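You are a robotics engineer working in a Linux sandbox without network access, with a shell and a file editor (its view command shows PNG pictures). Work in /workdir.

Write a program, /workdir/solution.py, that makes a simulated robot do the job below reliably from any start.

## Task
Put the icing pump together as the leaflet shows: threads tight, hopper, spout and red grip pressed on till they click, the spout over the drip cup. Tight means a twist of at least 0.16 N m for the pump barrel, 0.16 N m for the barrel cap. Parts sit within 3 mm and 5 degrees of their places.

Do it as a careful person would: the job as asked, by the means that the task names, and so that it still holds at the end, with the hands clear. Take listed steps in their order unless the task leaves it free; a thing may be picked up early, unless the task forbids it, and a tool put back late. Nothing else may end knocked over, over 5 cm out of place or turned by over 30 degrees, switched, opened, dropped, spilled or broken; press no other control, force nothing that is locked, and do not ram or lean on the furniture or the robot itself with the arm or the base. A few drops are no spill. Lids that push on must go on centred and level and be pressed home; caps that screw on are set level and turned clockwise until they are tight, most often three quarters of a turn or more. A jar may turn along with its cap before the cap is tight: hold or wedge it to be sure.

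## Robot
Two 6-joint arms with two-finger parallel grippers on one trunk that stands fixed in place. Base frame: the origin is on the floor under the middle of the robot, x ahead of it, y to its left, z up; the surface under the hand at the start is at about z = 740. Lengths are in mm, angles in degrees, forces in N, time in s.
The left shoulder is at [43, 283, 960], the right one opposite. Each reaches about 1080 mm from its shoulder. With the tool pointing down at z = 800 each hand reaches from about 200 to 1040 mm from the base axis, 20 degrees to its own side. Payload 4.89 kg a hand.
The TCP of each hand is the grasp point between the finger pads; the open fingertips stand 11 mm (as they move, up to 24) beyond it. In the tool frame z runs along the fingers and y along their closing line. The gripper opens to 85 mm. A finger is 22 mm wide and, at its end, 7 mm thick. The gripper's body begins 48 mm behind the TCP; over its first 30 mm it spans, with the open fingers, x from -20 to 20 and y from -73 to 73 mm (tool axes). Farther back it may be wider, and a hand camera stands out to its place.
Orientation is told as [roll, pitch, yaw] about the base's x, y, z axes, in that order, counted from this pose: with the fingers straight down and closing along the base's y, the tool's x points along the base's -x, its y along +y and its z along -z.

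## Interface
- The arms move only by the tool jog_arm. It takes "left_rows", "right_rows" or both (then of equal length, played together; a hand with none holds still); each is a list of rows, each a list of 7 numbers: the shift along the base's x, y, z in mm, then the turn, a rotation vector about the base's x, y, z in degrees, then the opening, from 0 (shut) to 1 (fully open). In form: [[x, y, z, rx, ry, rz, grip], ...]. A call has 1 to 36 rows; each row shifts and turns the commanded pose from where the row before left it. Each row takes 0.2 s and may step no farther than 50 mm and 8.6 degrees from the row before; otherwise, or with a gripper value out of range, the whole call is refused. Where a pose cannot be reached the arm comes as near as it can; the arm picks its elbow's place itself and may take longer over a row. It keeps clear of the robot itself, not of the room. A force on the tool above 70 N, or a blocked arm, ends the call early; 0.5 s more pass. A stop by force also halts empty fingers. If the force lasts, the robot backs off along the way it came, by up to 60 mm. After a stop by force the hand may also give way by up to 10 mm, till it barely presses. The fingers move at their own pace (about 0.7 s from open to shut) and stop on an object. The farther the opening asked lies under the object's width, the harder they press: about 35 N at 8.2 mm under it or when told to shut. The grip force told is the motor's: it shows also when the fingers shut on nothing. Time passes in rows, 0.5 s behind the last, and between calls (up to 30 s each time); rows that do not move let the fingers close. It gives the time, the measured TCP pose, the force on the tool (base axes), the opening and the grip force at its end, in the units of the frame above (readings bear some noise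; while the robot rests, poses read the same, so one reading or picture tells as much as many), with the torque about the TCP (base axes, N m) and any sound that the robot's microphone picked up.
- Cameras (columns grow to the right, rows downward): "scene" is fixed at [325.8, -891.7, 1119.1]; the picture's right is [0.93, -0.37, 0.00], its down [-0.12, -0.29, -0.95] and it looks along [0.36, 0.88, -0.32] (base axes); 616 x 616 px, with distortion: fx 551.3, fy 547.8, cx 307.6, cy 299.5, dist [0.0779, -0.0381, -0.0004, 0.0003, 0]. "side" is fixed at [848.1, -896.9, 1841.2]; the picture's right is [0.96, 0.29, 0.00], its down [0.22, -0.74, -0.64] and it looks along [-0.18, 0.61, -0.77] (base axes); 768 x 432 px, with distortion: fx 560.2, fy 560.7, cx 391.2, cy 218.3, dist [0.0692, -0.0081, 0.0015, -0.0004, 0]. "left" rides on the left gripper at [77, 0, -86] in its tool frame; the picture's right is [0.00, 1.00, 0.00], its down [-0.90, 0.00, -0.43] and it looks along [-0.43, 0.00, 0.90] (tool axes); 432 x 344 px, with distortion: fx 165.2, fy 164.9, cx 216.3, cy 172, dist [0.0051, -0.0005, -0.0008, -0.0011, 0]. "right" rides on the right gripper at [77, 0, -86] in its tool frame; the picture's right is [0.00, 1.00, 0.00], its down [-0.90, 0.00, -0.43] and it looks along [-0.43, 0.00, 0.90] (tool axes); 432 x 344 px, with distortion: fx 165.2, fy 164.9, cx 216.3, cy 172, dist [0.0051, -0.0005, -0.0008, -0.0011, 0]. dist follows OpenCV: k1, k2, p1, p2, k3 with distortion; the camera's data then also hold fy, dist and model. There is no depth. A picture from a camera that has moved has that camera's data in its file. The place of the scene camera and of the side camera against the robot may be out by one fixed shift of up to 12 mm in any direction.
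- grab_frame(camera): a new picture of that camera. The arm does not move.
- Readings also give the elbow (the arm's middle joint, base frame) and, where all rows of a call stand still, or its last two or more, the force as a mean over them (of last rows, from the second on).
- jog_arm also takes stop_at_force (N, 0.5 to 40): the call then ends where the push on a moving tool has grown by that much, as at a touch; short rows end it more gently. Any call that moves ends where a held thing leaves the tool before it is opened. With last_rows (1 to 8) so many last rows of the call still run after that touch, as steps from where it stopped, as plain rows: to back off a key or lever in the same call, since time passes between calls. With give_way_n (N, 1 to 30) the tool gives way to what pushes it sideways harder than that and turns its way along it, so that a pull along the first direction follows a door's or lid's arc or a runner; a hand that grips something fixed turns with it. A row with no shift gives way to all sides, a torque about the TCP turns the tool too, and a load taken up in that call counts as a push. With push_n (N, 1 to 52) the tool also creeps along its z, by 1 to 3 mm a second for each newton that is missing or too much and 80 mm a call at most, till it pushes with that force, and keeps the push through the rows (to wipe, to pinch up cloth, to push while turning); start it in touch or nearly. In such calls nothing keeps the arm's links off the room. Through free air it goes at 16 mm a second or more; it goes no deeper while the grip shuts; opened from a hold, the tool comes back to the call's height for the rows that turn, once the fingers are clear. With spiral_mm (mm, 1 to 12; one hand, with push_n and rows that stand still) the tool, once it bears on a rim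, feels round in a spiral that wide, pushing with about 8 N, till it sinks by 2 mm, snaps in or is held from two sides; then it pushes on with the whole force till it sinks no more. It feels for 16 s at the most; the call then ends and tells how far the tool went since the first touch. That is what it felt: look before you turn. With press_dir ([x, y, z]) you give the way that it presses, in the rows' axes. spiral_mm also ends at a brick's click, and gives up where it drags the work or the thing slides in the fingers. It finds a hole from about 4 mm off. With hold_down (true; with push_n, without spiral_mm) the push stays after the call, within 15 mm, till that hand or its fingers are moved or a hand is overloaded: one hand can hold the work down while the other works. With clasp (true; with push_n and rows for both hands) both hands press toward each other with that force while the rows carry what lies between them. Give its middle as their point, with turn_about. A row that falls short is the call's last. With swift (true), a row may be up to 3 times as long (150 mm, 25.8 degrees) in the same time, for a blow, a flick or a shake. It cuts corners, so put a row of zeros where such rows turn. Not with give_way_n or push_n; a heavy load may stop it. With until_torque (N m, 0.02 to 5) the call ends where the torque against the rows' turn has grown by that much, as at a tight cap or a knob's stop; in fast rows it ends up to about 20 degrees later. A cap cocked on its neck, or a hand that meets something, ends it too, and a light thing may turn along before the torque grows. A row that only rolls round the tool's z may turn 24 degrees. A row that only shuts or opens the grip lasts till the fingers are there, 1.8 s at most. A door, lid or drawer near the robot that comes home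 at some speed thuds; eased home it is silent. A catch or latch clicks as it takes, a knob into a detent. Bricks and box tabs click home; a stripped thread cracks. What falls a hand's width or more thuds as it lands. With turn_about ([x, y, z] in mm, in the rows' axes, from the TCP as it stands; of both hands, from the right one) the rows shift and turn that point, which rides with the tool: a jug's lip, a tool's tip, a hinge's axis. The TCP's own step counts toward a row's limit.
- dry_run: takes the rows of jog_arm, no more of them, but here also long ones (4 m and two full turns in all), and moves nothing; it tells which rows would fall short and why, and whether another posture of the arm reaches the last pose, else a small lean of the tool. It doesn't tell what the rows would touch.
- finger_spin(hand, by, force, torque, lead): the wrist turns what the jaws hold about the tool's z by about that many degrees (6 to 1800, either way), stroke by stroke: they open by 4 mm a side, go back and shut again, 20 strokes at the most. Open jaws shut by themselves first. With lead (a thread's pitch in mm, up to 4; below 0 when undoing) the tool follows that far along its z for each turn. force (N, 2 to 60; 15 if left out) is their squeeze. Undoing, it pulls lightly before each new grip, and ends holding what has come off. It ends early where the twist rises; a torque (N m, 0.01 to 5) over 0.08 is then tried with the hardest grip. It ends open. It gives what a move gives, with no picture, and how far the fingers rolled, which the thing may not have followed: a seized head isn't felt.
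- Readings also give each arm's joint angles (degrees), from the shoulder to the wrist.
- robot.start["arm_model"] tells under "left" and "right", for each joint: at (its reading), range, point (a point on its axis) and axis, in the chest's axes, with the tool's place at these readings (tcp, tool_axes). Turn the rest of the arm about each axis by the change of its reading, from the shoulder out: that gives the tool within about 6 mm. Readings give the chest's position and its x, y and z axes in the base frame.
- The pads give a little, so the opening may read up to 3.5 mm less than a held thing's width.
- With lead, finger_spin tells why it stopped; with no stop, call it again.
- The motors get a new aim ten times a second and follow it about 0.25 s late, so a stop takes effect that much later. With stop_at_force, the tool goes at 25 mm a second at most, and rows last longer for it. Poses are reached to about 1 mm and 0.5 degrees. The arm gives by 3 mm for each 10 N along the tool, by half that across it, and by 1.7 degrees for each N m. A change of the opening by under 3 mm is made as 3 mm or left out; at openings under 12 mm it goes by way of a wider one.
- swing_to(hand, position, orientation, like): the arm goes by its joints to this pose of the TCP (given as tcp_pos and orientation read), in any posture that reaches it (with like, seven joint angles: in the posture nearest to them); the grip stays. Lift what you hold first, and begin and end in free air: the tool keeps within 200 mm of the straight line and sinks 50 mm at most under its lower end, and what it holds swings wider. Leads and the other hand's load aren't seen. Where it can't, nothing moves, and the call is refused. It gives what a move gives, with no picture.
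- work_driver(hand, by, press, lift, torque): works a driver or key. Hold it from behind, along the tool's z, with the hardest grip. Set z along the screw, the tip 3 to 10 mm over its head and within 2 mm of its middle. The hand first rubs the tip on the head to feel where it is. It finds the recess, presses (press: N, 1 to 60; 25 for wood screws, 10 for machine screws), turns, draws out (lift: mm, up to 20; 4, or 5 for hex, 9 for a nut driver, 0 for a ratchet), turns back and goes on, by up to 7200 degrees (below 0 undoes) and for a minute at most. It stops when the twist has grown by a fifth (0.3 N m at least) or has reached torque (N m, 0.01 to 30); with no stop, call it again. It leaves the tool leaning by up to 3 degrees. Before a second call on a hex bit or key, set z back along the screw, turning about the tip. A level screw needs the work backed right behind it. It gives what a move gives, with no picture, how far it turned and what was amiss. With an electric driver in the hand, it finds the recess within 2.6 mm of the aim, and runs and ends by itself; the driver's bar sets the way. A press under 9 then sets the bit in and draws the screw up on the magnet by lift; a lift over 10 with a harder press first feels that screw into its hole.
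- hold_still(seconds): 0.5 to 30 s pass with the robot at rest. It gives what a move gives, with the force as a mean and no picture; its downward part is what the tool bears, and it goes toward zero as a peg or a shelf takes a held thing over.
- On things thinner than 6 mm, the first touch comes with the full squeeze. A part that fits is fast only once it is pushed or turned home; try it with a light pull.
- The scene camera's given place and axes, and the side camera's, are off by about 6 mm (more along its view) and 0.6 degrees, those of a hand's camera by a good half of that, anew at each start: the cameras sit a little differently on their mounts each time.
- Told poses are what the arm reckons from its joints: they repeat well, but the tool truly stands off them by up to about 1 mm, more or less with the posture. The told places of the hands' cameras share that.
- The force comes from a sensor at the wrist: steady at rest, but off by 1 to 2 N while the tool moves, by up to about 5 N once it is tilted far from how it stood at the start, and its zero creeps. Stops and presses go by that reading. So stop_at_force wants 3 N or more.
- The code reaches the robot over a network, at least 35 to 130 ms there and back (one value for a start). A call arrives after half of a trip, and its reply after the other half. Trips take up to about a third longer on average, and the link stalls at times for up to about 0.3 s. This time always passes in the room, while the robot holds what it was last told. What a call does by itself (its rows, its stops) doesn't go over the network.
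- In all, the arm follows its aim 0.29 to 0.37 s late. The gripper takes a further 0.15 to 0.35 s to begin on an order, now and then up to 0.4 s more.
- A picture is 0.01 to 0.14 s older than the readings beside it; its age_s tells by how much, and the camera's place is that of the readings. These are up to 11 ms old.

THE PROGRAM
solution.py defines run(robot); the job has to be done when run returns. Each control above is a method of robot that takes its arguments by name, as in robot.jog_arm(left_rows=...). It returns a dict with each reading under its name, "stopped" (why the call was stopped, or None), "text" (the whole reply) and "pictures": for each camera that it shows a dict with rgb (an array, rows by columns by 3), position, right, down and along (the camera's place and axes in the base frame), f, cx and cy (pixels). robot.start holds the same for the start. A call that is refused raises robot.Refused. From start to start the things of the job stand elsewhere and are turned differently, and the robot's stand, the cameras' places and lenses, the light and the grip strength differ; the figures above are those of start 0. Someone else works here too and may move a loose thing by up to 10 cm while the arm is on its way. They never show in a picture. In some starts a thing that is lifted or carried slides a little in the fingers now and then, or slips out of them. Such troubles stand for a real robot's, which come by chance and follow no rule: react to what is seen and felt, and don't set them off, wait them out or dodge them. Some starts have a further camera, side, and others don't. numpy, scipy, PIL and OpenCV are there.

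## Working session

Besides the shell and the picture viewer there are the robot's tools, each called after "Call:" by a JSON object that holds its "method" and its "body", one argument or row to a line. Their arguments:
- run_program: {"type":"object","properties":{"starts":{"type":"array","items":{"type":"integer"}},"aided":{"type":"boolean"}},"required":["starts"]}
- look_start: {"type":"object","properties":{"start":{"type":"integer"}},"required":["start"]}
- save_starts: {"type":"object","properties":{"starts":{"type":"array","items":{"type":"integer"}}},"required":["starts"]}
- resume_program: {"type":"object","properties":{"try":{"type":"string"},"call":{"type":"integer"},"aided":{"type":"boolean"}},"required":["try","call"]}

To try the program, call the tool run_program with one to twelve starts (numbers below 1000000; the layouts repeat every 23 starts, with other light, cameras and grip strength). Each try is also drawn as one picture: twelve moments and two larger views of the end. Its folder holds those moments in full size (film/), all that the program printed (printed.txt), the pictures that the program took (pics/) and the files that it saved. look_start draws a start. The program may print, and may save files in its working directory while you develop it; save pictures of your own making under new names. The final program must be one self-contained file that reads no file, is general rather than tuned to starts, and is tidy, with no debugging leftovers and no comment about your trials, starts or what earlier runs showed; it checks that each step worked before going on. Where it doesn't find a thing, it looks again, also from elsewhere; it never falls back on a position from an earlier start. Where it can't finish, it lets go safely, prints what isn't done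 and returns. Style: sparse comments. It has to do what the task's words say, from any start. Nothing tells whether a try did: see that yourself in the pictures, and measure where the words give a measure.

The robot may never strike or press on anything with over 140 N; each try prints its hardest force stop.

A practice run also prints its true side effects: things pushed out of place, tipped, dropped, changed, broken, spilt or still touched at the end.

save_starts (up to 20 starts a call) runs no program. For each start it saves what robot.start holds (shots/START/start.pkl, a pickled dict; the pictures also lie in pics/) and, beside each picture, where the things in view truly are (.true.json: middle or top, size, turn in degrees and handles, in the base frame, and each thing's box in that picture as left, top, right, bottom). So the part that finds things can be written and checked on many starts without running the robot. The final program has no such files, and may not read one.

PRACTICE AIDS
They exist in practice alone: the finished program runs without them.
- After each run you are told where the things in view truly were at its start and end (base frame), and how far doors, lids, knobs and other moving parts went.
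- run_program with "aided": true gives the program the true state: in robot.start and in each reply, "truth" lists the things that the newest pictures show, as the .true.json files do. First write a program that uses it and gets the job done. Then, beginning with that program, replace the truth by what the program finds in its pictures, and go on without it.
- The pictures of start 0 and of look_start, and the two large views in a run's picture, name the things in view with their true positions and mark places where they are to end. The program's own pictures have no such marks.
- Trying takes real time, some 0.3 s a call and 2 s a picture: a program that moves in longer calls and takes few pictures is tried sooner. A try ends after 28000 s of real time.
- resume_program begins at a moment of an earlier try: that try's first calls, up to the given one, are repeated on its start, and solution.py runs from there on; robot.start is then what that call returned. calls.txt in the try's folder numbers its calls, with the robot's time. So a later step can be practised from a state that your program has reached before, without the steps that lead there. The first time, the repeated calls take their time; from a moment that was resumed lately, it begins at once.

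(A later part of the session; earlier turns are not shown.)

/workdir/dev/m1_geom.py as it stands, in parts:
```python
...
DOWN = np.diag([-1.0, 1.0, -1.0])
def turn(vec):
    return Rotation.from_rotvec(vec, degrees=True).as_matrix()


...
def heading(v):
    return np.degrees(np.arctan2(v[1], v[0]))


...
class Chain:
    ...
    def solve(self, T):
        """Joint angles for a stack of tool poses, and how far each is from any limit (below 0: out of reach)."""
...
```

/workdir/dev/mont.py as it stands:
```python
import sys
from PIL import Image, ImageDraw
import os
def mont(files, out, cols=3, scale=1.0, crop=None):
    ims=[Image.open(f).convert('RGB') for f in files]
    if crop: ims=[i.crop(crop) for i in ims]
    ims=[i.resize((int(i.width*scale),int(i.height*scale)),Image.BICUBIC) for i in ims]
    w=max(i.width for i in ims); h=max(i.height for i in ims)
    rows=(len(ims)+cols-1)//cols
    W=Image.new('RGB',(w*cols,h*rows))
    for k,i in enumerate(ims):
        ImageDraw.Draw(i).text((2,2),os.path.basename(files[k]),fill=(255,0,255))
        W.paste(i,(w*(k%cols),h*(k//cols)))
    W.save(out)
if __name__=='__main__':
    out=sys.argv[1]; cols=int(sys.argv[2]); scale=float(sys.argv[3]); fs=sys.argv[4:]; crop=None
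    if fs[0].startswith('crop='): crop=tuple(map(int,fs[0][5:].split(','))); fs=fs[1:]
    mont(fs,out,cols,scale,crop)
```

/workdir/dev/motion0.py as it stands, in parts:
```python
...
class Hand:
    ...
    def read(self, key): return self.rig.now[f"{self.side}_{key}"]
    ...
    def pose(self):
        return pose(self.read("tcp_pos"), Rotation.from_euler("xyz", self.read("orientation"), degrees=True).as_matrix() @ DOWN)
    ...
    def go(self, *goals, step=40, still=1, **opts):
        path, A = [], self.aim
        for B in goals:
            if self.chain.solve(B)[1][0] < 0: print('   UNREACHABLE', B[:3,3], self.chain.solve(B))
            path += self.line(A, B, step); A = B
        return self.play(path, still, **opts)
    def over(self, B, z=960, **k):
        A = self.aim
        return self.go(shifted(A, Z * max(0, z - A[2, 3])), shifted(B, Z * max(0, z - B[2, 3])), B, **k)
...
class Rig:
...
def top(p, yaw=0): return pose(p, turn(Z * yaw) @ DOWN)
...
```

View /workdir/tmp/m.png

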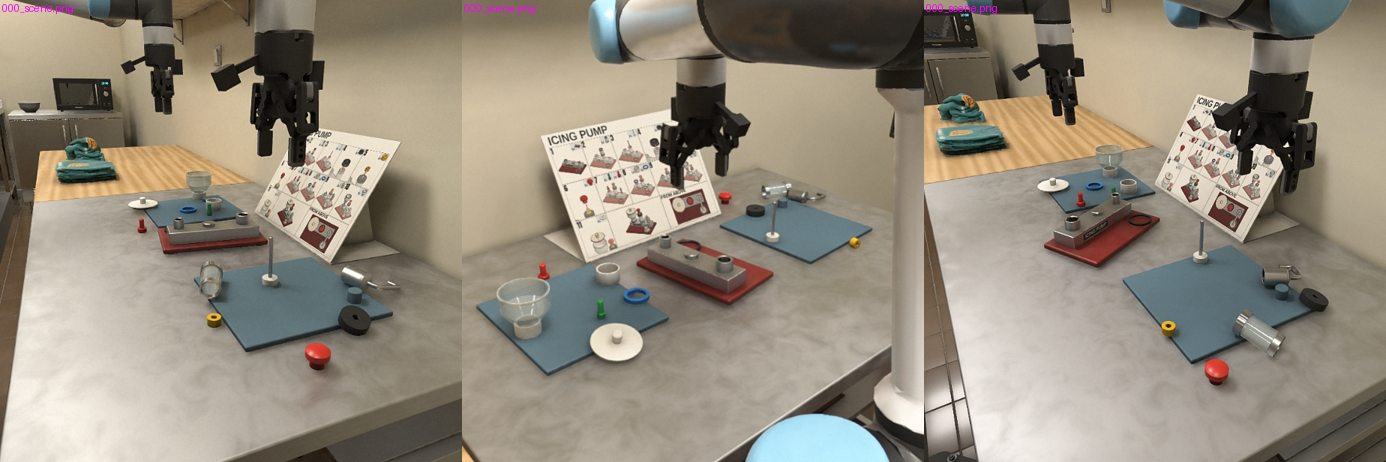

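```bash
cd /workdir; cat > dev/collect.py <<'E'

def view_pose(target, yaw, dist, lean):
    rot = turn(Z * yaw) @ turn(-Y * lean) @ DOWN
    return pose(target - rot @ (np.array([-0.14, 0, 0.99]) * dist + [77, 0, -86]), rot)
def run(robot):
    rig = Rig(robot); log = []; truth = {}
    def snap(h, tag):
        r = robot.grab_frame(camera=h.side); p = r['pictures'][h.side]
        for t in r['truth']: truth[t['name']] = t
        log.append(dict(tag=tag, side=h.side, pic=p, tool=h.pose, width=h.read('width'), truth=r['truth']))
    def park(h, s): h.over(top([450, s * 550, 1050]), z=1000)
    park(rig.left, 1)
    for h, s in ((rig.right, -1), (rig.left, 1)):
        for x, yaw, ys in ((590, -90, (40, 200, 360, 520)), (810, 90, (550, 390, 230, 70))):
            for y in ys:
                h.go(top([x, s * y, 925], s * yaw)); snap(h, 'survey')
        b = np.array(truth['pump base']['centre'], float)
        az = heading(b - [43, s * 283, 0])
        for yaw, lean in ((150, 0), (75, 20), (0, 0), (-75, 20), (-150, 10)):
            h.go(view_pose(b, az + s * yaw, 200, lean)); snap(h, 'base')
        names = ['spout', 'pump barrel', 'barrel cap', 'stroke collar', 'plunger grip', 'piston'] if s < 0 else ['hopper', 'inlet valve', 'outlet valve', 'drip cup', 'hopper lid', 'gasket ring']
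        k = int(abs(robot.start['left_tcp_pos'][1]) * 10)
        for n in (names[:2] + [names[2 + k % 4]] if s < 0 else [names[k % 2], names[2 + k % 4]]):
            if n not in truth: continue
            c = np.array(truth[n]['centre'], float); az = heading(c - [43, s * 283, 0])
            for yaw in ((-110, 0, 110) if c[0] < 830 else (-50, 0, 50)):
                T = view_pose(c, az + yaw, 200, 15) if c[0] < 830 else view_pose(c, yaw, 260, 30)
                if h.chain.solve(T)[1][0] > 0: h.over(T, z=900); snap(h, n)
        park(h, s)
    pickle.dump(dict(log=log, truth=truth, start={k: v for k, v in robot.start.items() if k != 'pictures'}), open('log.pkl', 'wb'))
E
cat dev/m1_geom.py dev/motion0.py dev/collect.py > solution.py
```

```text
(no output)
```

Call:
{"method": "run_program", "body": {
  "starts": [0],
  "aided": true
}}

```text
start 0: the program ran to its end; ended at 163 s after 85 calls; force stops 0; side effects: none; picture: runs/013_start0/film.png
truly, at the start (base frame, mm): pump base middle [648.0, 61.0, 777.0], turned 172.0 degrees; inlet valve middle [495.0, 190.0, 759.0], turned 120.0 degrees; outlet valve middle [705.0, 233.0, 769.0], turned -131.0 degrees; gasket ring middle [659.0, 299.0, 754.0], turned -21.0 degrees; hopper lid middle [540.0, 406.0, 765.0], turned 24.0 degrees; drip cup middle [739.0, 289.0, 765.0], turned 168.0 degrees; piston middle [665.0, -238.0, 800.0], turned 37.0 degrees; stroke collar middle [519.0, -317.0, 747.0], turned -147.0 degrees; hopper middle [738.0, 432.0, 794.0], turned -167.0 degrees; pump barrel middle [549.0, -217.0, 771.0], turned -31.0 degrees; barrel cap middle [727.0, -416.0, 756.0], turned 110.0 degrees; plunger grip middle [618.0, -473.0, 755.0], turned -81.0 degrees; spout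 middle [850.0, -316.0, 758.0], turned 11.0 degrees; barrel board middle [675.0, -280.0, 756.0], turned -90.0 degrees; hopper board middle [678.0, 325.0, 751.0], turned -89.0 degrees
truly, at the end (base frame, mm): pump base middle [648.0, 61.0, 777.0], turned 172.0 degrees; inlet valve middle [495.0, 190.0, 759.0], turned 120.0 degrees; outlet valve middle [705.0, 233.0, 769.0], turned -131.0 degrees; gasket ring middle [659.0, 299.0, 754.0], turned -21.0 degrees; hopper lid middle [540.0, 406.0, 765.0], turned 24.0 degrees; drip cup middle [739.0, 289.0, 765.0], turned 168.0 degrees; piston middle [665.0, -238.0, 800.0], turned 37.0 degrees; stroke collar middle [519.0, -317.0, 747.0], turned -147.0 degrees; hopper middle [738.0, 432.0, 794.0], turned -167.0 degrees; pump barrel middle [549.0, -217.0, 771.0], turned -31.0 degrees; barrel cap middle [727.0, -416.0, 756.0], turned 110.0 degrees; plunger grip middle [618.0, -473.0, 755.0], turned -81.0 degrees; spout middle [850.0, -316.0, 758.0], turned 11.0 degrees; hopper board middle [678.0, 325.0, 751.0], turned -89.0 degrees
```

```bash
cd /workdir; cat runs/013_start0/printed.txt | head; python dev/mont.py tmp/m.png 6 0.62 $(ls runs/013_start0/pics/*.png | grep -v /000_ | head -41)
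```

```text
(no output)
```

View /workdir/tmp/m.png

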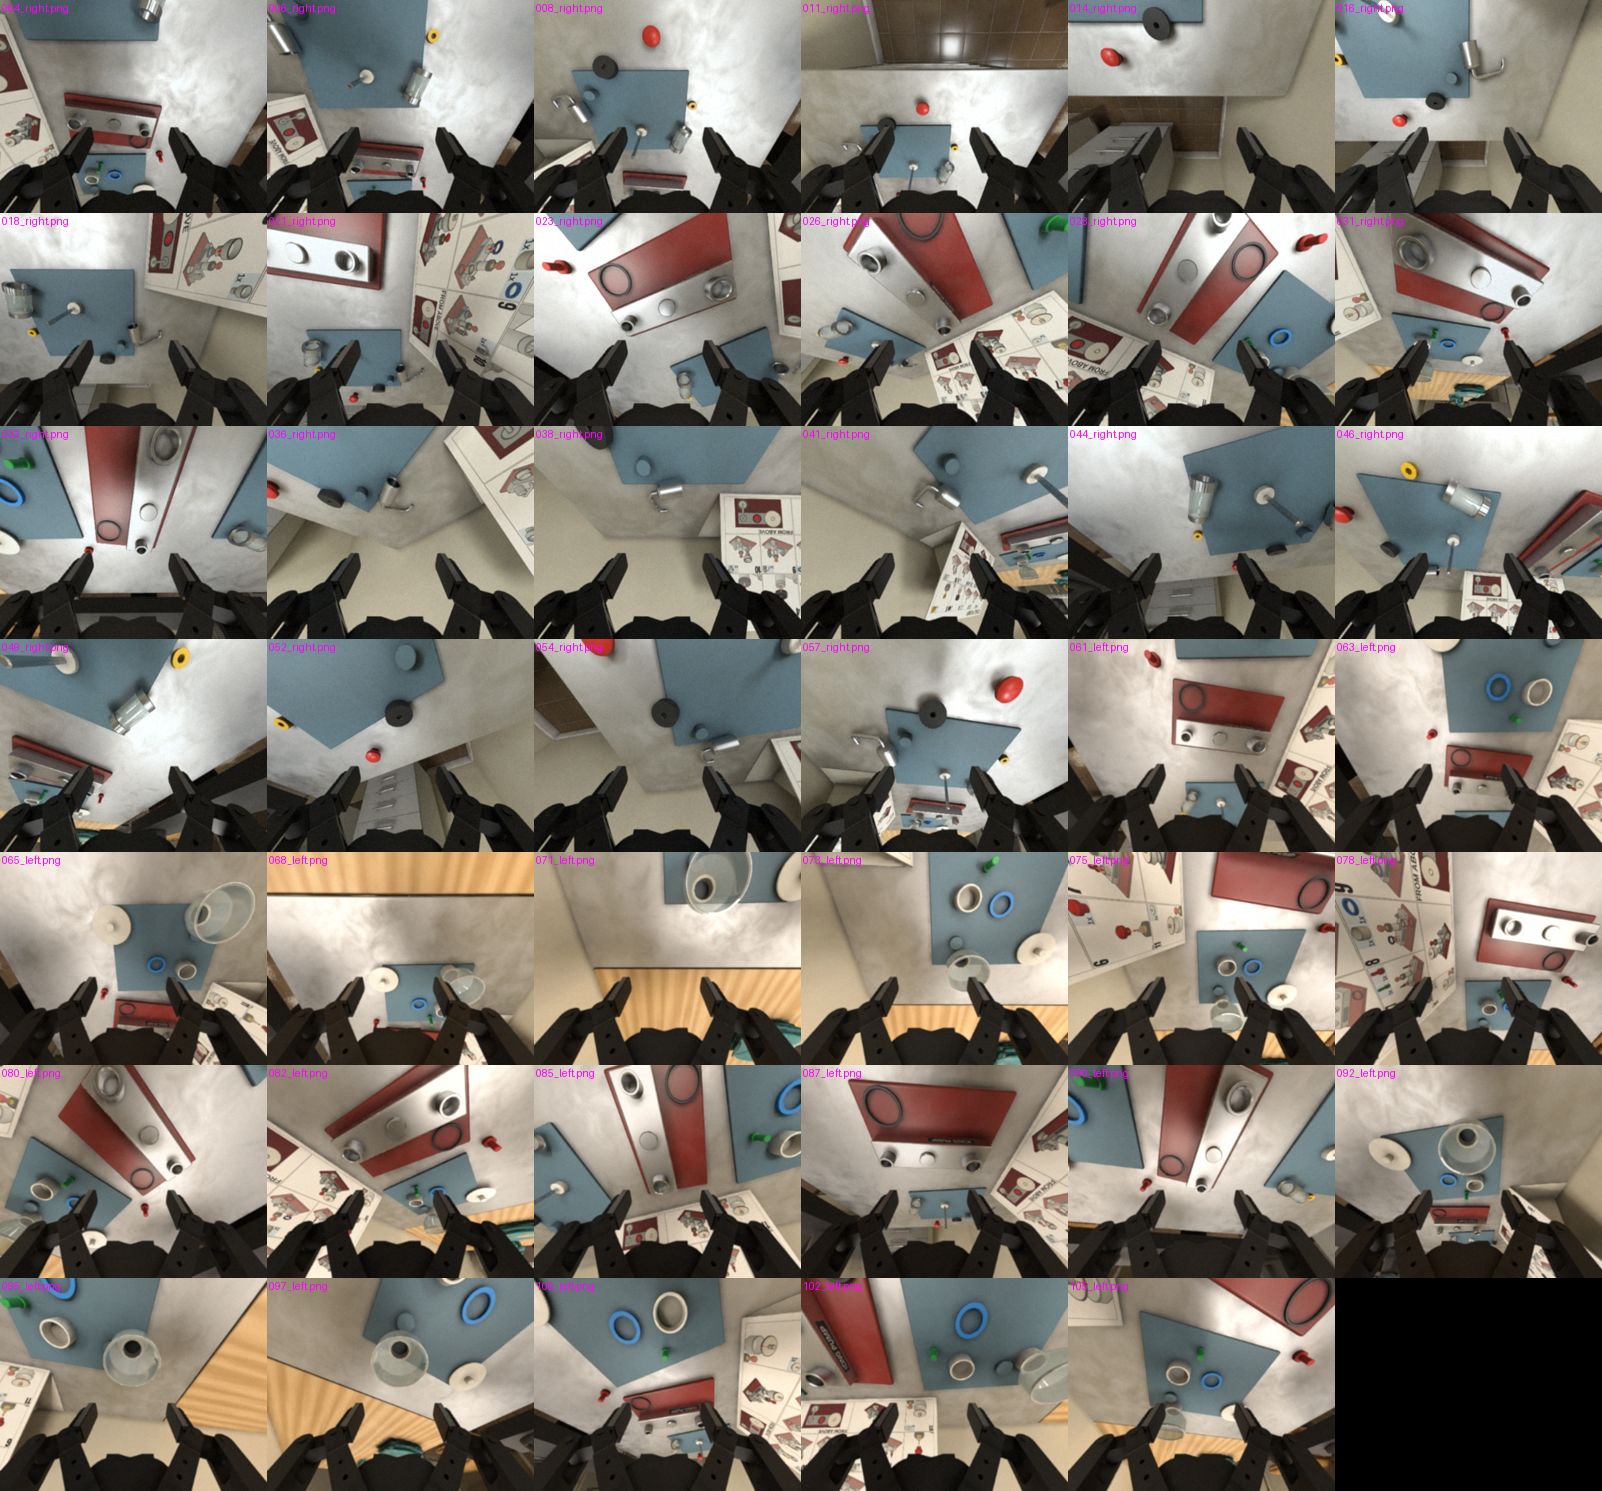

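Call:
{"method": "run_program", "body": {
  "starts": [24,25,26,27,28,29,30,31,32,33,34],
  "aided": true
}}

```text
start 24: the program ran to its end; ended at 156 s after 86 calls; force stops 0; side effects: none; picture: runs/014_start24/film.png
truly, at the start (base frame, mm): pump base middle [694.0, -16.0, 777.0], turned -92.0 degrees; inlet valve middle [638.0, 172.0, 769.0], turned 166.0 degrees; outlet valve middle [807.0, 274.0, 769.0], turned 98.0 degrees; gasket ring middle [676.0, 263.0, 754.0], turned 26.0 degrees; hopper lid middle [569.0, 311.0, 761.0], turned 8.0 degrees; drip cup middle [762.0, 166.0, 765.0], turned -13.0 degrees; piston middle [802.0, -268.0, 800.0], turned 35.0 degrees; stroke collar middle [565.0, -407.0, 751.0], turned 98.0 degrees; hopper middle [757.0, 416.0, 794.0], turned -47.0 degrees; pump barrel middle [723.0, -493.0, 762.0], turned -114.0 degrees; barrel cap middle [646.0, -193.0, 756.0], turned 81.0 degrees; plunger grip middle [936.0, -281.0, 755.0], turned 75.0 degrees; spout middle [889.0, -426.0, 757.0], turned 147.0 degrees; barrel board middle [725.0, -330.0, 756.0], turned -90.0 degrees; hopper board middle [730.0, 294.0, 751.0], turned -89.0 degrees
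truly, at the end (base frame, mm): pump base middle [694.0, -16.0, 777.0], turned -92.0 degrees; inlet valve middle [638.0, 172.0, 769.0], turned 166.0 degrees; outlet valve middle [807.0, 274.0, 769.0], turned 98.0 degrees; gasket ring middle [676.0, 263.0, 754.0], turned 26.0 degrees; hopper lid middle [569.0, 311.0, 761.0], turned 8.0 degrees; drip cup middle [762.0, 166.0, 765.0], turned -13.0 degrees; piston middle [802.0, -268.0, 800.0], turned 35.0 degrees; stroke collar middle [565.0, -407.0, 751.0], turned 98.0 degrees; hopper middle [757.0, 416.0, 794.0], turned -47.0 degrees; pump barrel middle [723.0, -493.0, 762.0], turned -114.0 degrees; barrel cap middle [646.0, -193.0, 756.0], turned 81.0 degrees; plunger grip middle [936.0, -281.0, 755.0], turned 75.0 degrees; spout middle [889.0, -426.0, 757.0], turned 147.0 degrees

start 25: the program ran to its end; ended at 168 s after 86 calls; force stops 0; side effects: none; picture: runs/014_start25/film.png
truly, at the start (base frame, mm): pump base middle [662.0, 87.0, 777.0], turned 0.0 degrees; inlet valve middle [609.0, 203.0, 750.0], turned 39.0 degrees; outlet valve middle [721.0, 284.0, 769.0], turned -53.0 degrees; gasket ring middle [701.0, 370.0, 754.0], turned -89.0 degrees; hopper lid middle [524.0, 382.0, 755.0], turned -6.0 degrees; drip cup middle [797.0, 311.0, 765.0], turned -89.0 degrees; piston middle [696.0, -136.0, 800.0], turned -167.0 degrees; stroke collar middle [608.0, -195.0, 757.0], turned 145.0 degrees; hopper middle [793.0, 495.0, 794.0], turned -134.0 degrees; pump barrel middle [902.0, -183.0, 761.0], turned -97.0 degrees; barrel cap middle [828.0, -232.0, 758.0], turned 117.0 degrees; plunger grip middle [643.0, -415.0, 755.0], turned 41.0 degrees; spout middle [756.0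, -378.0, 758.0], turned -80.0 degrees; barrel board middle [726.0, -227.0, 756.0], turned -89.0 degrees; hopper board middle [711.0, 385.0, 751.0], turned -89.0 degrees
truly, at the end (base frame, mm): pump base middle [662.0, 87.0, 777.0], turned 0.0 degrees; inlet valve middle [609.0, 203.0, 750.0], turned 39.0 degrees; outlet valve middle [721.0, 284.0, 769.0], turned -53.0 degrees; gasket ring middle [701.0, 370.0, 754.0], turned -89.0 degrees; hopper lid middle [524.0, 382.0, 755.0], turned -6.0 degrees; drip cup middle [797.0, 311.0, 765.0], turned -89.0 degrees; piston middle [696.0, -136.0, 800.0], turned -167.0 degrees; stroke collar middle [608.0, -195.0, 757.0], turned 145.0 degrees; hopper middle [793.0, 495.0, 794.0], turned -134.0 degrees; pump barrel middle [902.0, -183.0, 761.0], turned -97.0 degrees; barrel cap middle [828.0, -232.0, 758.0], turned 117.0 degrees; plunger grip middle [643.0, -415.0, 755.0], turned 41.0 degrees; spout middle [756.0, -378.0, 758.0], turned -80.0 degrees; hopper board middle [711.0, 385.0, 751.0], turned -89.0 degrees

start 26: the program ran to its end; ended at 167 s after 86 calls; force stops 0; side effects: none; picture: runs/014_start26/film.png
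truly, at the start (base frame, mm): pump base middle [714.0, 98.0, 777.0], turned 161.0 degrees; inlet valve middle [587.0, 296.0, 769.0], turned 27.0 degrees; outlet valve middle [699.0, 265.0, 769.0], turned 81.0 degrees; gasket ring middle [708.0, 504.0, 754.0], turned 27.0 degrees; hopper lid middle [545.0, 419.0, 761.0], turned 113.0 degrees; drip cup middle [797.0, 307.0, 765.0], turned -90.0 degrees; piston middle [663.0, -269.0, 800.0], turned 49.0 degrees; stroke collar middle [597.0, -232.0, 757.0], turned 0.0 degrees; hopper middle [796.0, 395.0, 794.0], turned -9.0 degrees; pump barrel middle [838.0, -190.0, 769.0], turned 61.0 degrees; barrel cap middle [560.0, -94.0, 758.0], turned 115.0 degrees; plunger grip middle [570.0, -393.0, 755.0], turned -107.0 degrees; spout middle [807.0, -340.0, 755.0], turned -18.0 degrees; hopper board middle [713.0, 382.0, 751.0], turned -90.0 degrees; barrel board middle [695.0, -208.0, 756.0], turned -92.0 degrees
truly, at the end (base frame, mm): pump base middle [714.0, 98.0, 777.0], turned 161.0 degrees; inlet valve middle [587.0, 296.0, 769.0], turned 27.0 degrees; outlet valve middle [699.0, 265.0, 769.0], turned 81.0 degrees; gasket ring middle [708.0, 504.0, 754.0], turned 27.0 degrees; hopper lid middle [545.0, 419.0, 761.0], turned 113.0 degrees; drip cup middle [797.0, 307.0, 765.0], turned -90.0 degrees; piston middle [663.0, -269.0, 800.0], turned 49.0 degrees; stroke collar middle [597.0, -232.0, 757.0], turned 0.0 degrees; hopper middle [796.0, 395.0, 794.0], turned -9.0 degrees; pump barrel middle [838.0, -190.0, 769.0], turned 61.0 degrees; barrel cap middle [560.0, -94.0, 758.0], turned 115.0 degrees; plunger grip middle [570.0, -393.0, 755.0], turned -107.0 degrees; spout middle [807.0, -340.0, 755.0],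 turned -18.0 degrees; hopper board middle [713.0, 382.0, 751.0], turned -90.0 degrees

start 27: the program ran to its end; ended at 159 s after 86 calls; force stops 0; side effects: none; picture: runs/014_start27/film.png
truly, at the start (base frame, mm): pump base middle [608.0, 81.0, 777.0], turned 119.0 degrees; inlet valve middle [894.0, 460.0, 759.0], turned -128.0 degrees; outlet valve middle [669.0, 501.0, 769.0], turned 140.0 degrees; gasket ring middle [714.0, 371.0, 754.0], turned -90.0 degrees; hopper lid middle [621.0, 423.0, 765.0], turned -95.0 degrees; drip cup middle [793.0, 359.0, 765.0], turned 168.0 degrees; piston middle [719.0, -151.0, 800.0], turned 55.0 degrees; stroke collar middle [621.0, -207.0, 757.0], turned -166.0 degrees; hopper middle [772.0, 493.0, 794.0], turned -87.0 degrees; pump barrel middle [843.0, -163.0, 771.0], turned 115.0 degrees; barrel cap middle [874.0, -271.0, 756.0], turned -110.0 degrees; plunger grip middle [905.0, -360.0, 755.0], turned 64.0 degrees; spout middle [704.0, -380.0, 757.0], turned 161.0 degrees; barrel board middle [725.0, -230.0, 756.0], turned -90.0 degrees; hopper board middle [724.0, 386.0, 751.0], turned -90.0 degrees; pump leaflet middle [985.0, 80.0, 873.0], turned -90.0 degrees
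truly, at the end (base frame, mm): pump base middle [608.0, 81.0, 777.0], turned 119.0 degrees; inlet valve middle [894.0, 460.0, 759.0], turned -128.0 degrees; outlet valve middle [669.0, 501.0, 769.0], turned 140.0 degrees; gasket ring middle [714.0, 371.0, 754.0], turned -90.0 degrees; hopper lid middle [621.0, 423.0, 765.0], turned -95.0 degrees; drip cup middle [793.0, 359.0, 765.0], turned 168.0 degrees; piston middle [719.0, -151.0, 800.0], turned 55.0 degrees; stroke collar middle [621.0, -207.0, 757.0], turned -166.0 degrees; hopper middle [772.0, 493.0, 794.0], turned -87.0 degrees; pump barrel middle [843.0, -163.0, 771.0], turned 115.0 degrees; barrel cap middle [874.0, -271.0, 756.0], turned -110.0 degrees; plunger grip middle [905.0, -360.0, 755.0], turned 64.0 degrees; spout middle [704.0, -380.0, 757.0], turned 161.0 degrees; hopper board middle [724.0, 386.0, 751.0], turned -90.0 degrees

start 28: the program ran to its end; ended at 174 s after 86 calls; force stops 0; side effects: none; picture: runs/014_start28/film.png
truly, at the start (base frame, mm): pump base middle [582.0, 46.0, 777.0], turned 29.0 degrees; inlet valve middle [584.0, 223.0, 769.0], turned 21.0 degrees; outlet valve middle [681.0, 215.0, 769.0], turned 29.0 degrees; gasket ring middle [665.0, 325.0, 754.0], turned -90.0 degrees; hopper lid middle [555.0, 383.0, 765.0], turned 163.0 degrees; drip cup middle [742.0, 246.0, 765.0], turned -4.0 degrees; piston middle [713.0, -174.0, 800.0], turned -170.0 degrees; stroke collar middle [537.0, -335.0, 757.0], turned 2.0 degrees; hopper middle [750.0, 400.0, 794.0], turned -90.0 degrees; pump barrel middle [656.0, -426.0, 767.0], turned -61.0 degrees; barrel cap middle [817.0, -395.0, 755.0], turned -80.0 degrees; plunger grip middle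 [552.0, -452.0, 755.0], turned 67.0 degrees; spout middle [824.0, -301.0, 758.0], turned 58.0 degrees; barrel board middle [675.0, -280.0, 756.0], turned -90.0 degrees; hopper board middle [675.0, 340.0, 751.0], turned -90.0 degrees; pump leaflet middle [942.0, 61.0, 873.0], turned -89.0 degrees
truly, at the end (base frame, mm): pump base middle [582.0, 46.0, 777.0], turned 29.0 degrees; inlet valve middle [584.0, 223.0, 769.0], turned 21.0 degrees; outlet valve middle [681.0, 215.0, 769.0], turned 29.0 degrees; gasket ring middle [665.0, 325.0, 754.0], turned -90.0 degrees; hopper lid middle [555.0, 383.0, 765.0], turned 163.0 degrees; drip cup middle [742.0, 246.0, 765.0], turned -4.0 degrees; piston middle [713.0, -174.0, 800.0], turned -170.0 degrees; stroke collar middle [537.0, -335.0, 757.0], turned 2.0 degrees; hopper middle [750.0, 400.0, 794.0], turned -90.0 degrees; pump barrel middle [656.0, -426.0, 767.0], turned -61.0 degrees; barrel cap middle [817.0, -395.0, 755.0], turned -80.0 degrees; plunger grip middle [552.0, -452.0, 755.0], turned 67.0 degrees; spout middle [824.0, -301.0, 758.0], turned 58.0 degrees; hopper board middle [675.0, 340.0, 751.0], turned -90.0 degrees

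start 29: the program ran to its end; ended at 165 s after 86 calls; force stops 0; side effects: none; picture: runs/014_start29/film.png
truly, at the start (base frame, mm): pump base middle [613.0, 56.0, 777.0], turned 171.0 degrees; inlet valve middle [878.0, 484.0, 759.0], turned -135.0 degrees; outlet valve middle [756.0, 298.0, 769.0], turned -20.0 degrees; gasket ring middle [686.0, 364.0, 754.0], turned -135.0 degrees; hopper lid middle [623.0, 480.0, 765.0], turned 2.0 degrees; drip cup middle [777.0, 349.0, 765.0], turned -90.0 degrees; piston middle [644.0, -255.0, 800.0], turned 154.0 degrees; stroke collar middle [559.0, -275.0, 751.0], turned 98.0 degrees; hopper middle [786.0, 515.0, 794.0], turned 40.0 degrees; pump barrel middle [811.0, -173.0, 772.0], turned -78.0 degrees; barrel cap middle [891.0, -318.0, 748.0], turned 151.0 degrees; plunger grip middle [815.0, -250.0, 765.0], turned 130.0 degrees; spout middle [725.0, -357.0, 757.0], turned 90.0 degrees; barrel board middle [717.0, -229.0, 756.0], turned -90.0 degrees; hopper board middle [725.0, 390.0, 751.0], turned -90.0 degrees
truly, at the end (base frame, mm): pump base middle [613.0, 56.0, 777.0], turned 171.0 degrees; inlet valve middle [878.0, 484.0, 759.0], turned -135.0 degrees; outlet valve middle [756.0, 298.0, 769.0], turned -20.0 degrees; gasket ring middle [686.0, 364.0, 754.0], turned -135.0 degrees; hopper lid middle [623.0, 480.0, 765.0], turned 2.0 degrees; drip cup middle [777.0, 349.0, 765.0], turned -90.0 degrees; piston middle [644.0, -255.0, 800.0], turned 154.0 degrees; stroke collar middle [559.0, -275.0, 751.0], turned 98.0 degrees; hopper middle [786.0, 515.0, 794.0], turned 40.0 degrees; pump barrel middle [811.0, -173.0, 772.0], turned -78.0 degrees; barrel cap middle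 [891.0, -318.0, 748.0], turned 151.0 degrees; plunger grip middle [815.0, -250.0, 765.0], turned 130.0 degrees; spout middle [725.0, -357.0, 757.0], turned 90.0 degrees; hopper board middle [725.0, 390.0, 751.0], turned -90.0 degrees

start 30: the program ran to its end; ended at 165 s after 86 calls; force stops 0; side effects: none; picture: runs/014_start30/film.png
truly, at the start (base frame, mm): pump base middle [606.0, 17.0, 777.0], turned -76.0 degrees; inlet valve middle [494.0, 206.0, 759.0], turned -31.0 degrees; outlet valve middle [714.0, 235.0, 769.0], turned 126.0 degrees; gasket ring middle [670.0, 316.0, 754.0], turned -91.0 degrees; hopper lid middle [529.0, 361.0, 763.0], turned -121.0 degrees; drip cup middle [758.0, 298.0, 765.0], turned -174.0 degrees; piston middle [729.0, -343.0, 800.0], turned 114.0 degrees; stroke collar middle [546.0, -296.0, 757.0], turned 113.0 degrees; hopper middle [687.0, 445.0, 794.0], turned -41.0 degrees; pump barrel middle [837.0, -426.0, 766.0], turned -108.0 degrees; barrel cap middle [777.0, -197.0, 758.0], turned 47.0 degrees; plunger grip middle [526.0, -480.0, 755.0], turned -110.0 degrees; spout middle [680.0, -428.0, 758.0], turned -122.0 degrees; barrel board middle [675.0, -280.0, 756.0], turned -90.0 degrees; hopper board middle [680.0, 330.0, 751.0], turned -91.0 degrees
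truly, at the end (base frame, mm): pump base middle [606.0, 17.0, 777.0], turned -76.0 degrees; inlet valve middle [494.0, 206.0, 759.0], turned -31.0 degrees; outlet valve middle [714.0, 235.0, 769.0], turned 126.0 degrees; gasket ring middle [670.0, 316.0, 754.0], turned -91.0 degrees; hopper lid middle [529.0, 361.0, 763.0], turned -121.0 degrees; drip cup middle [758.0, 298.0, 765.0], turned -174.0 degrees; piston middle [729.0, -343.0, 800.0], turned 114.0 degrees; stroke collar middle [546.0, -296.0, 757.0], turned 113.0 degrees; hopper middle [687.0, 445.0, 794.0], turned -41.0 degrees; pump barrel middle [837.0, -426.0, 766.0], turned -108.0 degrees; barrel cap middle [777.0, -197.0, 758.0], turned 47.0 degrees; plunger grip middle [526.0, -480.0, 755.0], turned -110.0 degrees; spout middle [680.0, -428.0, 758.0], turned -122.0 degrees; hopper board middle [680.0, 330.0, 751.0], turned -91.0 degrees

start 31: the program ran to its end; ended at 176 s after 87 calls; force stops 0; side effects: none; picture: runs/014_start31/film.png
truly, at the start (base frame, mm): pump base middle [635.0, -59.0, 777.0], turned 15.0 degrees; inlet valve middle [885.0, 195.0, 759.0], turned 59.0 degrees; outlet valve middle [707.0, 176.0, 769.0], turned 47.0 degrees; gasket ring middle [691.0, 252.0, 754.0], turned -125.0 degrees; hopper lid middle [545.0, 292.0, 760.0], turned 154.0 degrees; drip cup middle [772.0, 178.0, 765.0], turned 5.0 degrees; piston middle [651.0, -444.0, 800.0], turned -78.0 degrees; stroke collar middle [570.0, -403.0, 747.0], turned 154.0 degrees; hopper middle [796.0, 274.0, 794.0], turned -90.0 degrees; pump barrel middle [553.0, -251.0, 761.0], turned 141.0 degrees; barrel cap middle [635.0, -300.0, 758.0], turned -90.0 degrees; plunger grip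 middle [725.0, -611.0, 755.0], turned -43.0 degrees; spout middle [604.0, -521.0, 758.0], turned -124.0 degrees; hopper board middle [721.0, 214.0, 751.0], turned -90.0 degrees; barrel board middle [725.0, -380.0, 756.0], turned -90.0 degrees
truly, at the end (base frame, mm): pump base middle [635.0, -59.0, 777.0], turned 15.0 degrees; inlet valve middle [885.0, 195.0, 759.0], turned 59.0 degrees; outlet valve middle [707.0, 176.0, 769.0], turned 47.0 degrees; gasket ring middle [691.0, 252.0, 754.0], turned -125.0 degrees; hopper lid middle [545.0, 292.0, 760.0], turned 154.0 degrees; drip cup middle [772.0, 178.0, 765.0], turned 5.0 degrees; piston middle [651.0, -444.0, 800.0], turned -78.0 degrees; stroke collar middle [570.0, -403.0, 747.0], turned 154.0 degrees; hopper middle [796.0, 274.0, 794.0], turned -90.0 degrees; pump barrel middle [553.0, -251.0, 761.0], turned 141.0 degrees; barrel cap middle [635.0, -300.0, 758.0], turned -90.0 degrees; plunger grip middle [725.0, -611.0, 755.0], turned -43.0 degrees; spout middle [604.0, -521.0, 758.0], turned -124.0 degrees; barrel board middle [725.0, -380.0, 756.0], turned -90.0 degrees

start 32: the program ran to its end; ended at 165 s after 86 calls; force stops 0; side effects: none; picture: runs/014_start32/film.png
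truly, at the start (base frame, mm): pump base middle [540.0, 179.0, 777.0], turned -1.0 degrees; inlet valve middle [477.0, 376.0, 750.0], turned -95.0 degrees; outlet valve middle [742.0, 458.0, 769.0], turned -11.0 degrees; gasket ring middle [628.0, 331.0, 754.0], turned -50.0 degrees; hopper lid middle [502.0, 463.0, 761.0], turned 8.0 degrees; drip cup middle [754.0, 369.0, 765.0], turned -92.0 degrees; piston middle [604.0, -136.0, 800.0], turned -121.0 degrees; stroke collar middle [511.0, -142.0, 747.0], turned 69.0 degrees; hopper middle [669.0, 561.0, 794.0], turned 19.0 degrees; pump barrel middle [605.0, -322.0, 762.0], turned -68.0 degrees; barrel cap middle [529.0, 47.0, 748.0], turned 79.0 degrees; plunger grip middle [741.0, -322.0, 755.0], turned 173.0 degrees; spout middle [863.0, -245.0, 752.0], turned -85.0 degrees; barrel board middle [678.0, -142.0, 756.0], turned -89.0 degrees; hopper board middle [671.0, 447.0, 751.0], turned -92.0 degrees
truly, at the end (base frame, mm): pump base middle [540.0, 179.0, 777.0], turned -1.0 degrees; inlet valve middle [477.0, 376.0, 750.0], turned -95.0 degrees; outlet valve middle [742.0, 458.0, 769.0], turned -11.0 degrees; gasket ring middle [628.0, 331.0, 754.0], turned -50.0 degrees; hopper lid middle [502.0, 463.0, 761.0], turned 8.0 degrees; drip cup middle [754.0, 369.0, 765.0], turned -92.0 degrees; piston middle [604.0, -136.0, 800.0], turned -121.0 degrees; stroke collar middle [511.0, -142.0, 747.0], turned 69.0 degrees; hopper middle [669.0, 561.0, 794.0], turned 19.0 degrees; pump barrel middle [605.0, -322.0, 762.0], turned -68.0 degrees; barrel cap middle [529.0, 47.0, 748.0], turned 79.0 degrees; plunger grip middle [741.0, -322.0, 755.0], turned 173.0 degrees; spout middle [863.0, -245.0, 752.0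], turned -85.0 degrees; hopper board middle [671.0, 447.0, 751.0], turned -92.0 degrees

start 33: the program ran to its end; ended at 164 s after 86 calls; force stops 0; side effects: none; picture: runs/014_start33/film.png
truly, at the start (base frame, mm): pump base middle [590.0, 80.0, 777.0], turned 167.0 degrees; inlet valve middle [533.0, 228.0, 759.0], turned 66.0 degrees; outlet valve middle [713.0, 457.0, 769.0], turned 14.0 degrees; gasket ring middle [683.0, 371.0, 754.0], turned -175.0 degrees; hopper lid middle [559.0, 405.0, 761.0], turned -43.0 degrees; drip cup middle [803.0, 353.0, 765.0], turned 168.0 degrees; piston middle [685.0, -309.0, 800.0], turned -98.0 degrees; stroke collar middle [633.0, -230.0, 757.0], turned -90.0 degrees; hopper middle [807.0, 519.0, 794.0], turned 41.0 degrees; pump barrel middle [756.0, -389.0, 762.0], turned 18.0 degrees; barrel cap middle [564.0, -331.0, 753.0], turned 108.0 degrees; plunger grip middle [657.0, -434.0, 755.0], turned 121.0 degrees; spout middle [924.0, -312.0, 752.0], turned 16.0 degrees; hopper board middle [722.0, 397.0, 751.0], turned -92.0 degrees; barrel board middle [725.0, -230.0, 756.0], turned -90.0 degrees; pump leaflet middle [990.0, 117.0, 873.0], turned -92.0 degrees
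truly, at the end (base frame, mm): pump base middle [590.0, 80.0, 777.0], turned 167.0 degrees; inlet valve middle [533.0, 228.0, 759.0], turned 66.0 degrees; outlet valve middle [713.0, 457.0, 769.0], turned 14.0 degrees; gasket ring middle [683.0, 371.0, 754.0], turned -175.0 degrees; hopper lid middle [559.0, 405.0, 761.0], turned -43.0 degrees; drip cup middle [803.0, 353.0, 765.0], turned 168.0 degrees; piston middle [685.0, -309.0, 800.0], turned -98.0 degrees; stroke collar middle [633.0, -230.0, 757.0], turned -90.0 degrees; hopper middle [807.0, 519.0, 794.0], turned 41.0 degrees; pump barrel middle [756.0, -389.0, 762.0], turned 18.0 degrees; barrel cap middle [564.0, -331.0, 753.0], turned 108.0 degrees; plunger grip middle [657.0, -434.0, 755.0], turned 121.0 degrees; spout middle [924.0, -312.0, 752.0], turned 16.0 degrees; hopper board middle [722.0, 397.0, 751.0], turned -92.0 degrees

start 34: the program ran to its end; ended at 167 s after 86 calls; force stops 0; side effects: none; picture: runs/014_start34/film.png
truly, at the start (base frame, mm): pump base middle [640.0, -23.0, 777.0], turned 25.0 degrees; inlet valve middle [548.0, 203.0, 769.0], turned 26.0 degrees; outlet valve middle [633.0, 380.0, 769.0], turned -148.0 degrees; gasket ring middle [665.0, 275.0, 754.0], turned -90.0 degrees; hopper lid middle [516.0, 323.0, 762.0], turned 149.0 degrees; drip cup middle [683.0, 178.0, 765.0], turned -39.0 degrees; piston middle [613.0, -257.0, 800.0], turned 162.0 degrees; stroke collar middle [520.0, -363.0, 747.0], turned -67.0 degrees; hopper middle [757.0, 291.0, 794.0], turned -100.0 degrees; pump barrel middle [832.0, -421.0, 767.0], turned -16.0 degrees; barrel cap middle [518.0, -245.0, 754.0], turned 101.0 degrees; plunger grip middle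 [798.0, -279.0, 765.0], turned 90.0 degrees; spout middle [697.0, -454.0, 757.0], turned 106.0 degrees; barrel board middle [675.0, -330.0, 756.0], turned -90.0 degrees; hopper board middle [675.0, 290.0, 751.0], turned -90.0 degrees
truly, at the end (base frame, mm): pump base middle [640.0, -23.0, 777.0], turned 25.0 degrees; inlet valve middle [548.0, 203.0, 769.0], turned 26.0 degrees; outlet valve middle [633.0, 380.0, 769.0], turned -148.0 degrees; gasket ring middle [665.0, 275.0, 754.0], turned -90.0 degrees; hopper lid middle [516.0, 323.0, 762.0], turned 149.0 degrees; drip cup middle [683.0, 178.0, 765.0], turned -39.0 degrees; piston middle [613.0, -257.0, 800.0], turned 162.0 degrees; stroke collar middle [520.0, -363.0, 747.0], turned -67.0 degrees; hopper middle [757.0, 291.0, 794.0], turned -100.0 degrees; pump barrel middle [832.0, -421.0, 767.0], turned -16.0 degrees; barrel cap middle [518.0, -245.0, 754.0], turned 101.0 degrees; plunger grip middle [798.0, -279.0, 765.0], turned 90.0 degrees; spout middle [697.0, -454.0, 757.0], turned 106.0 degrees; barrel board middle [675.0, -330.0, 756.0], turned -90.0 degrees
```

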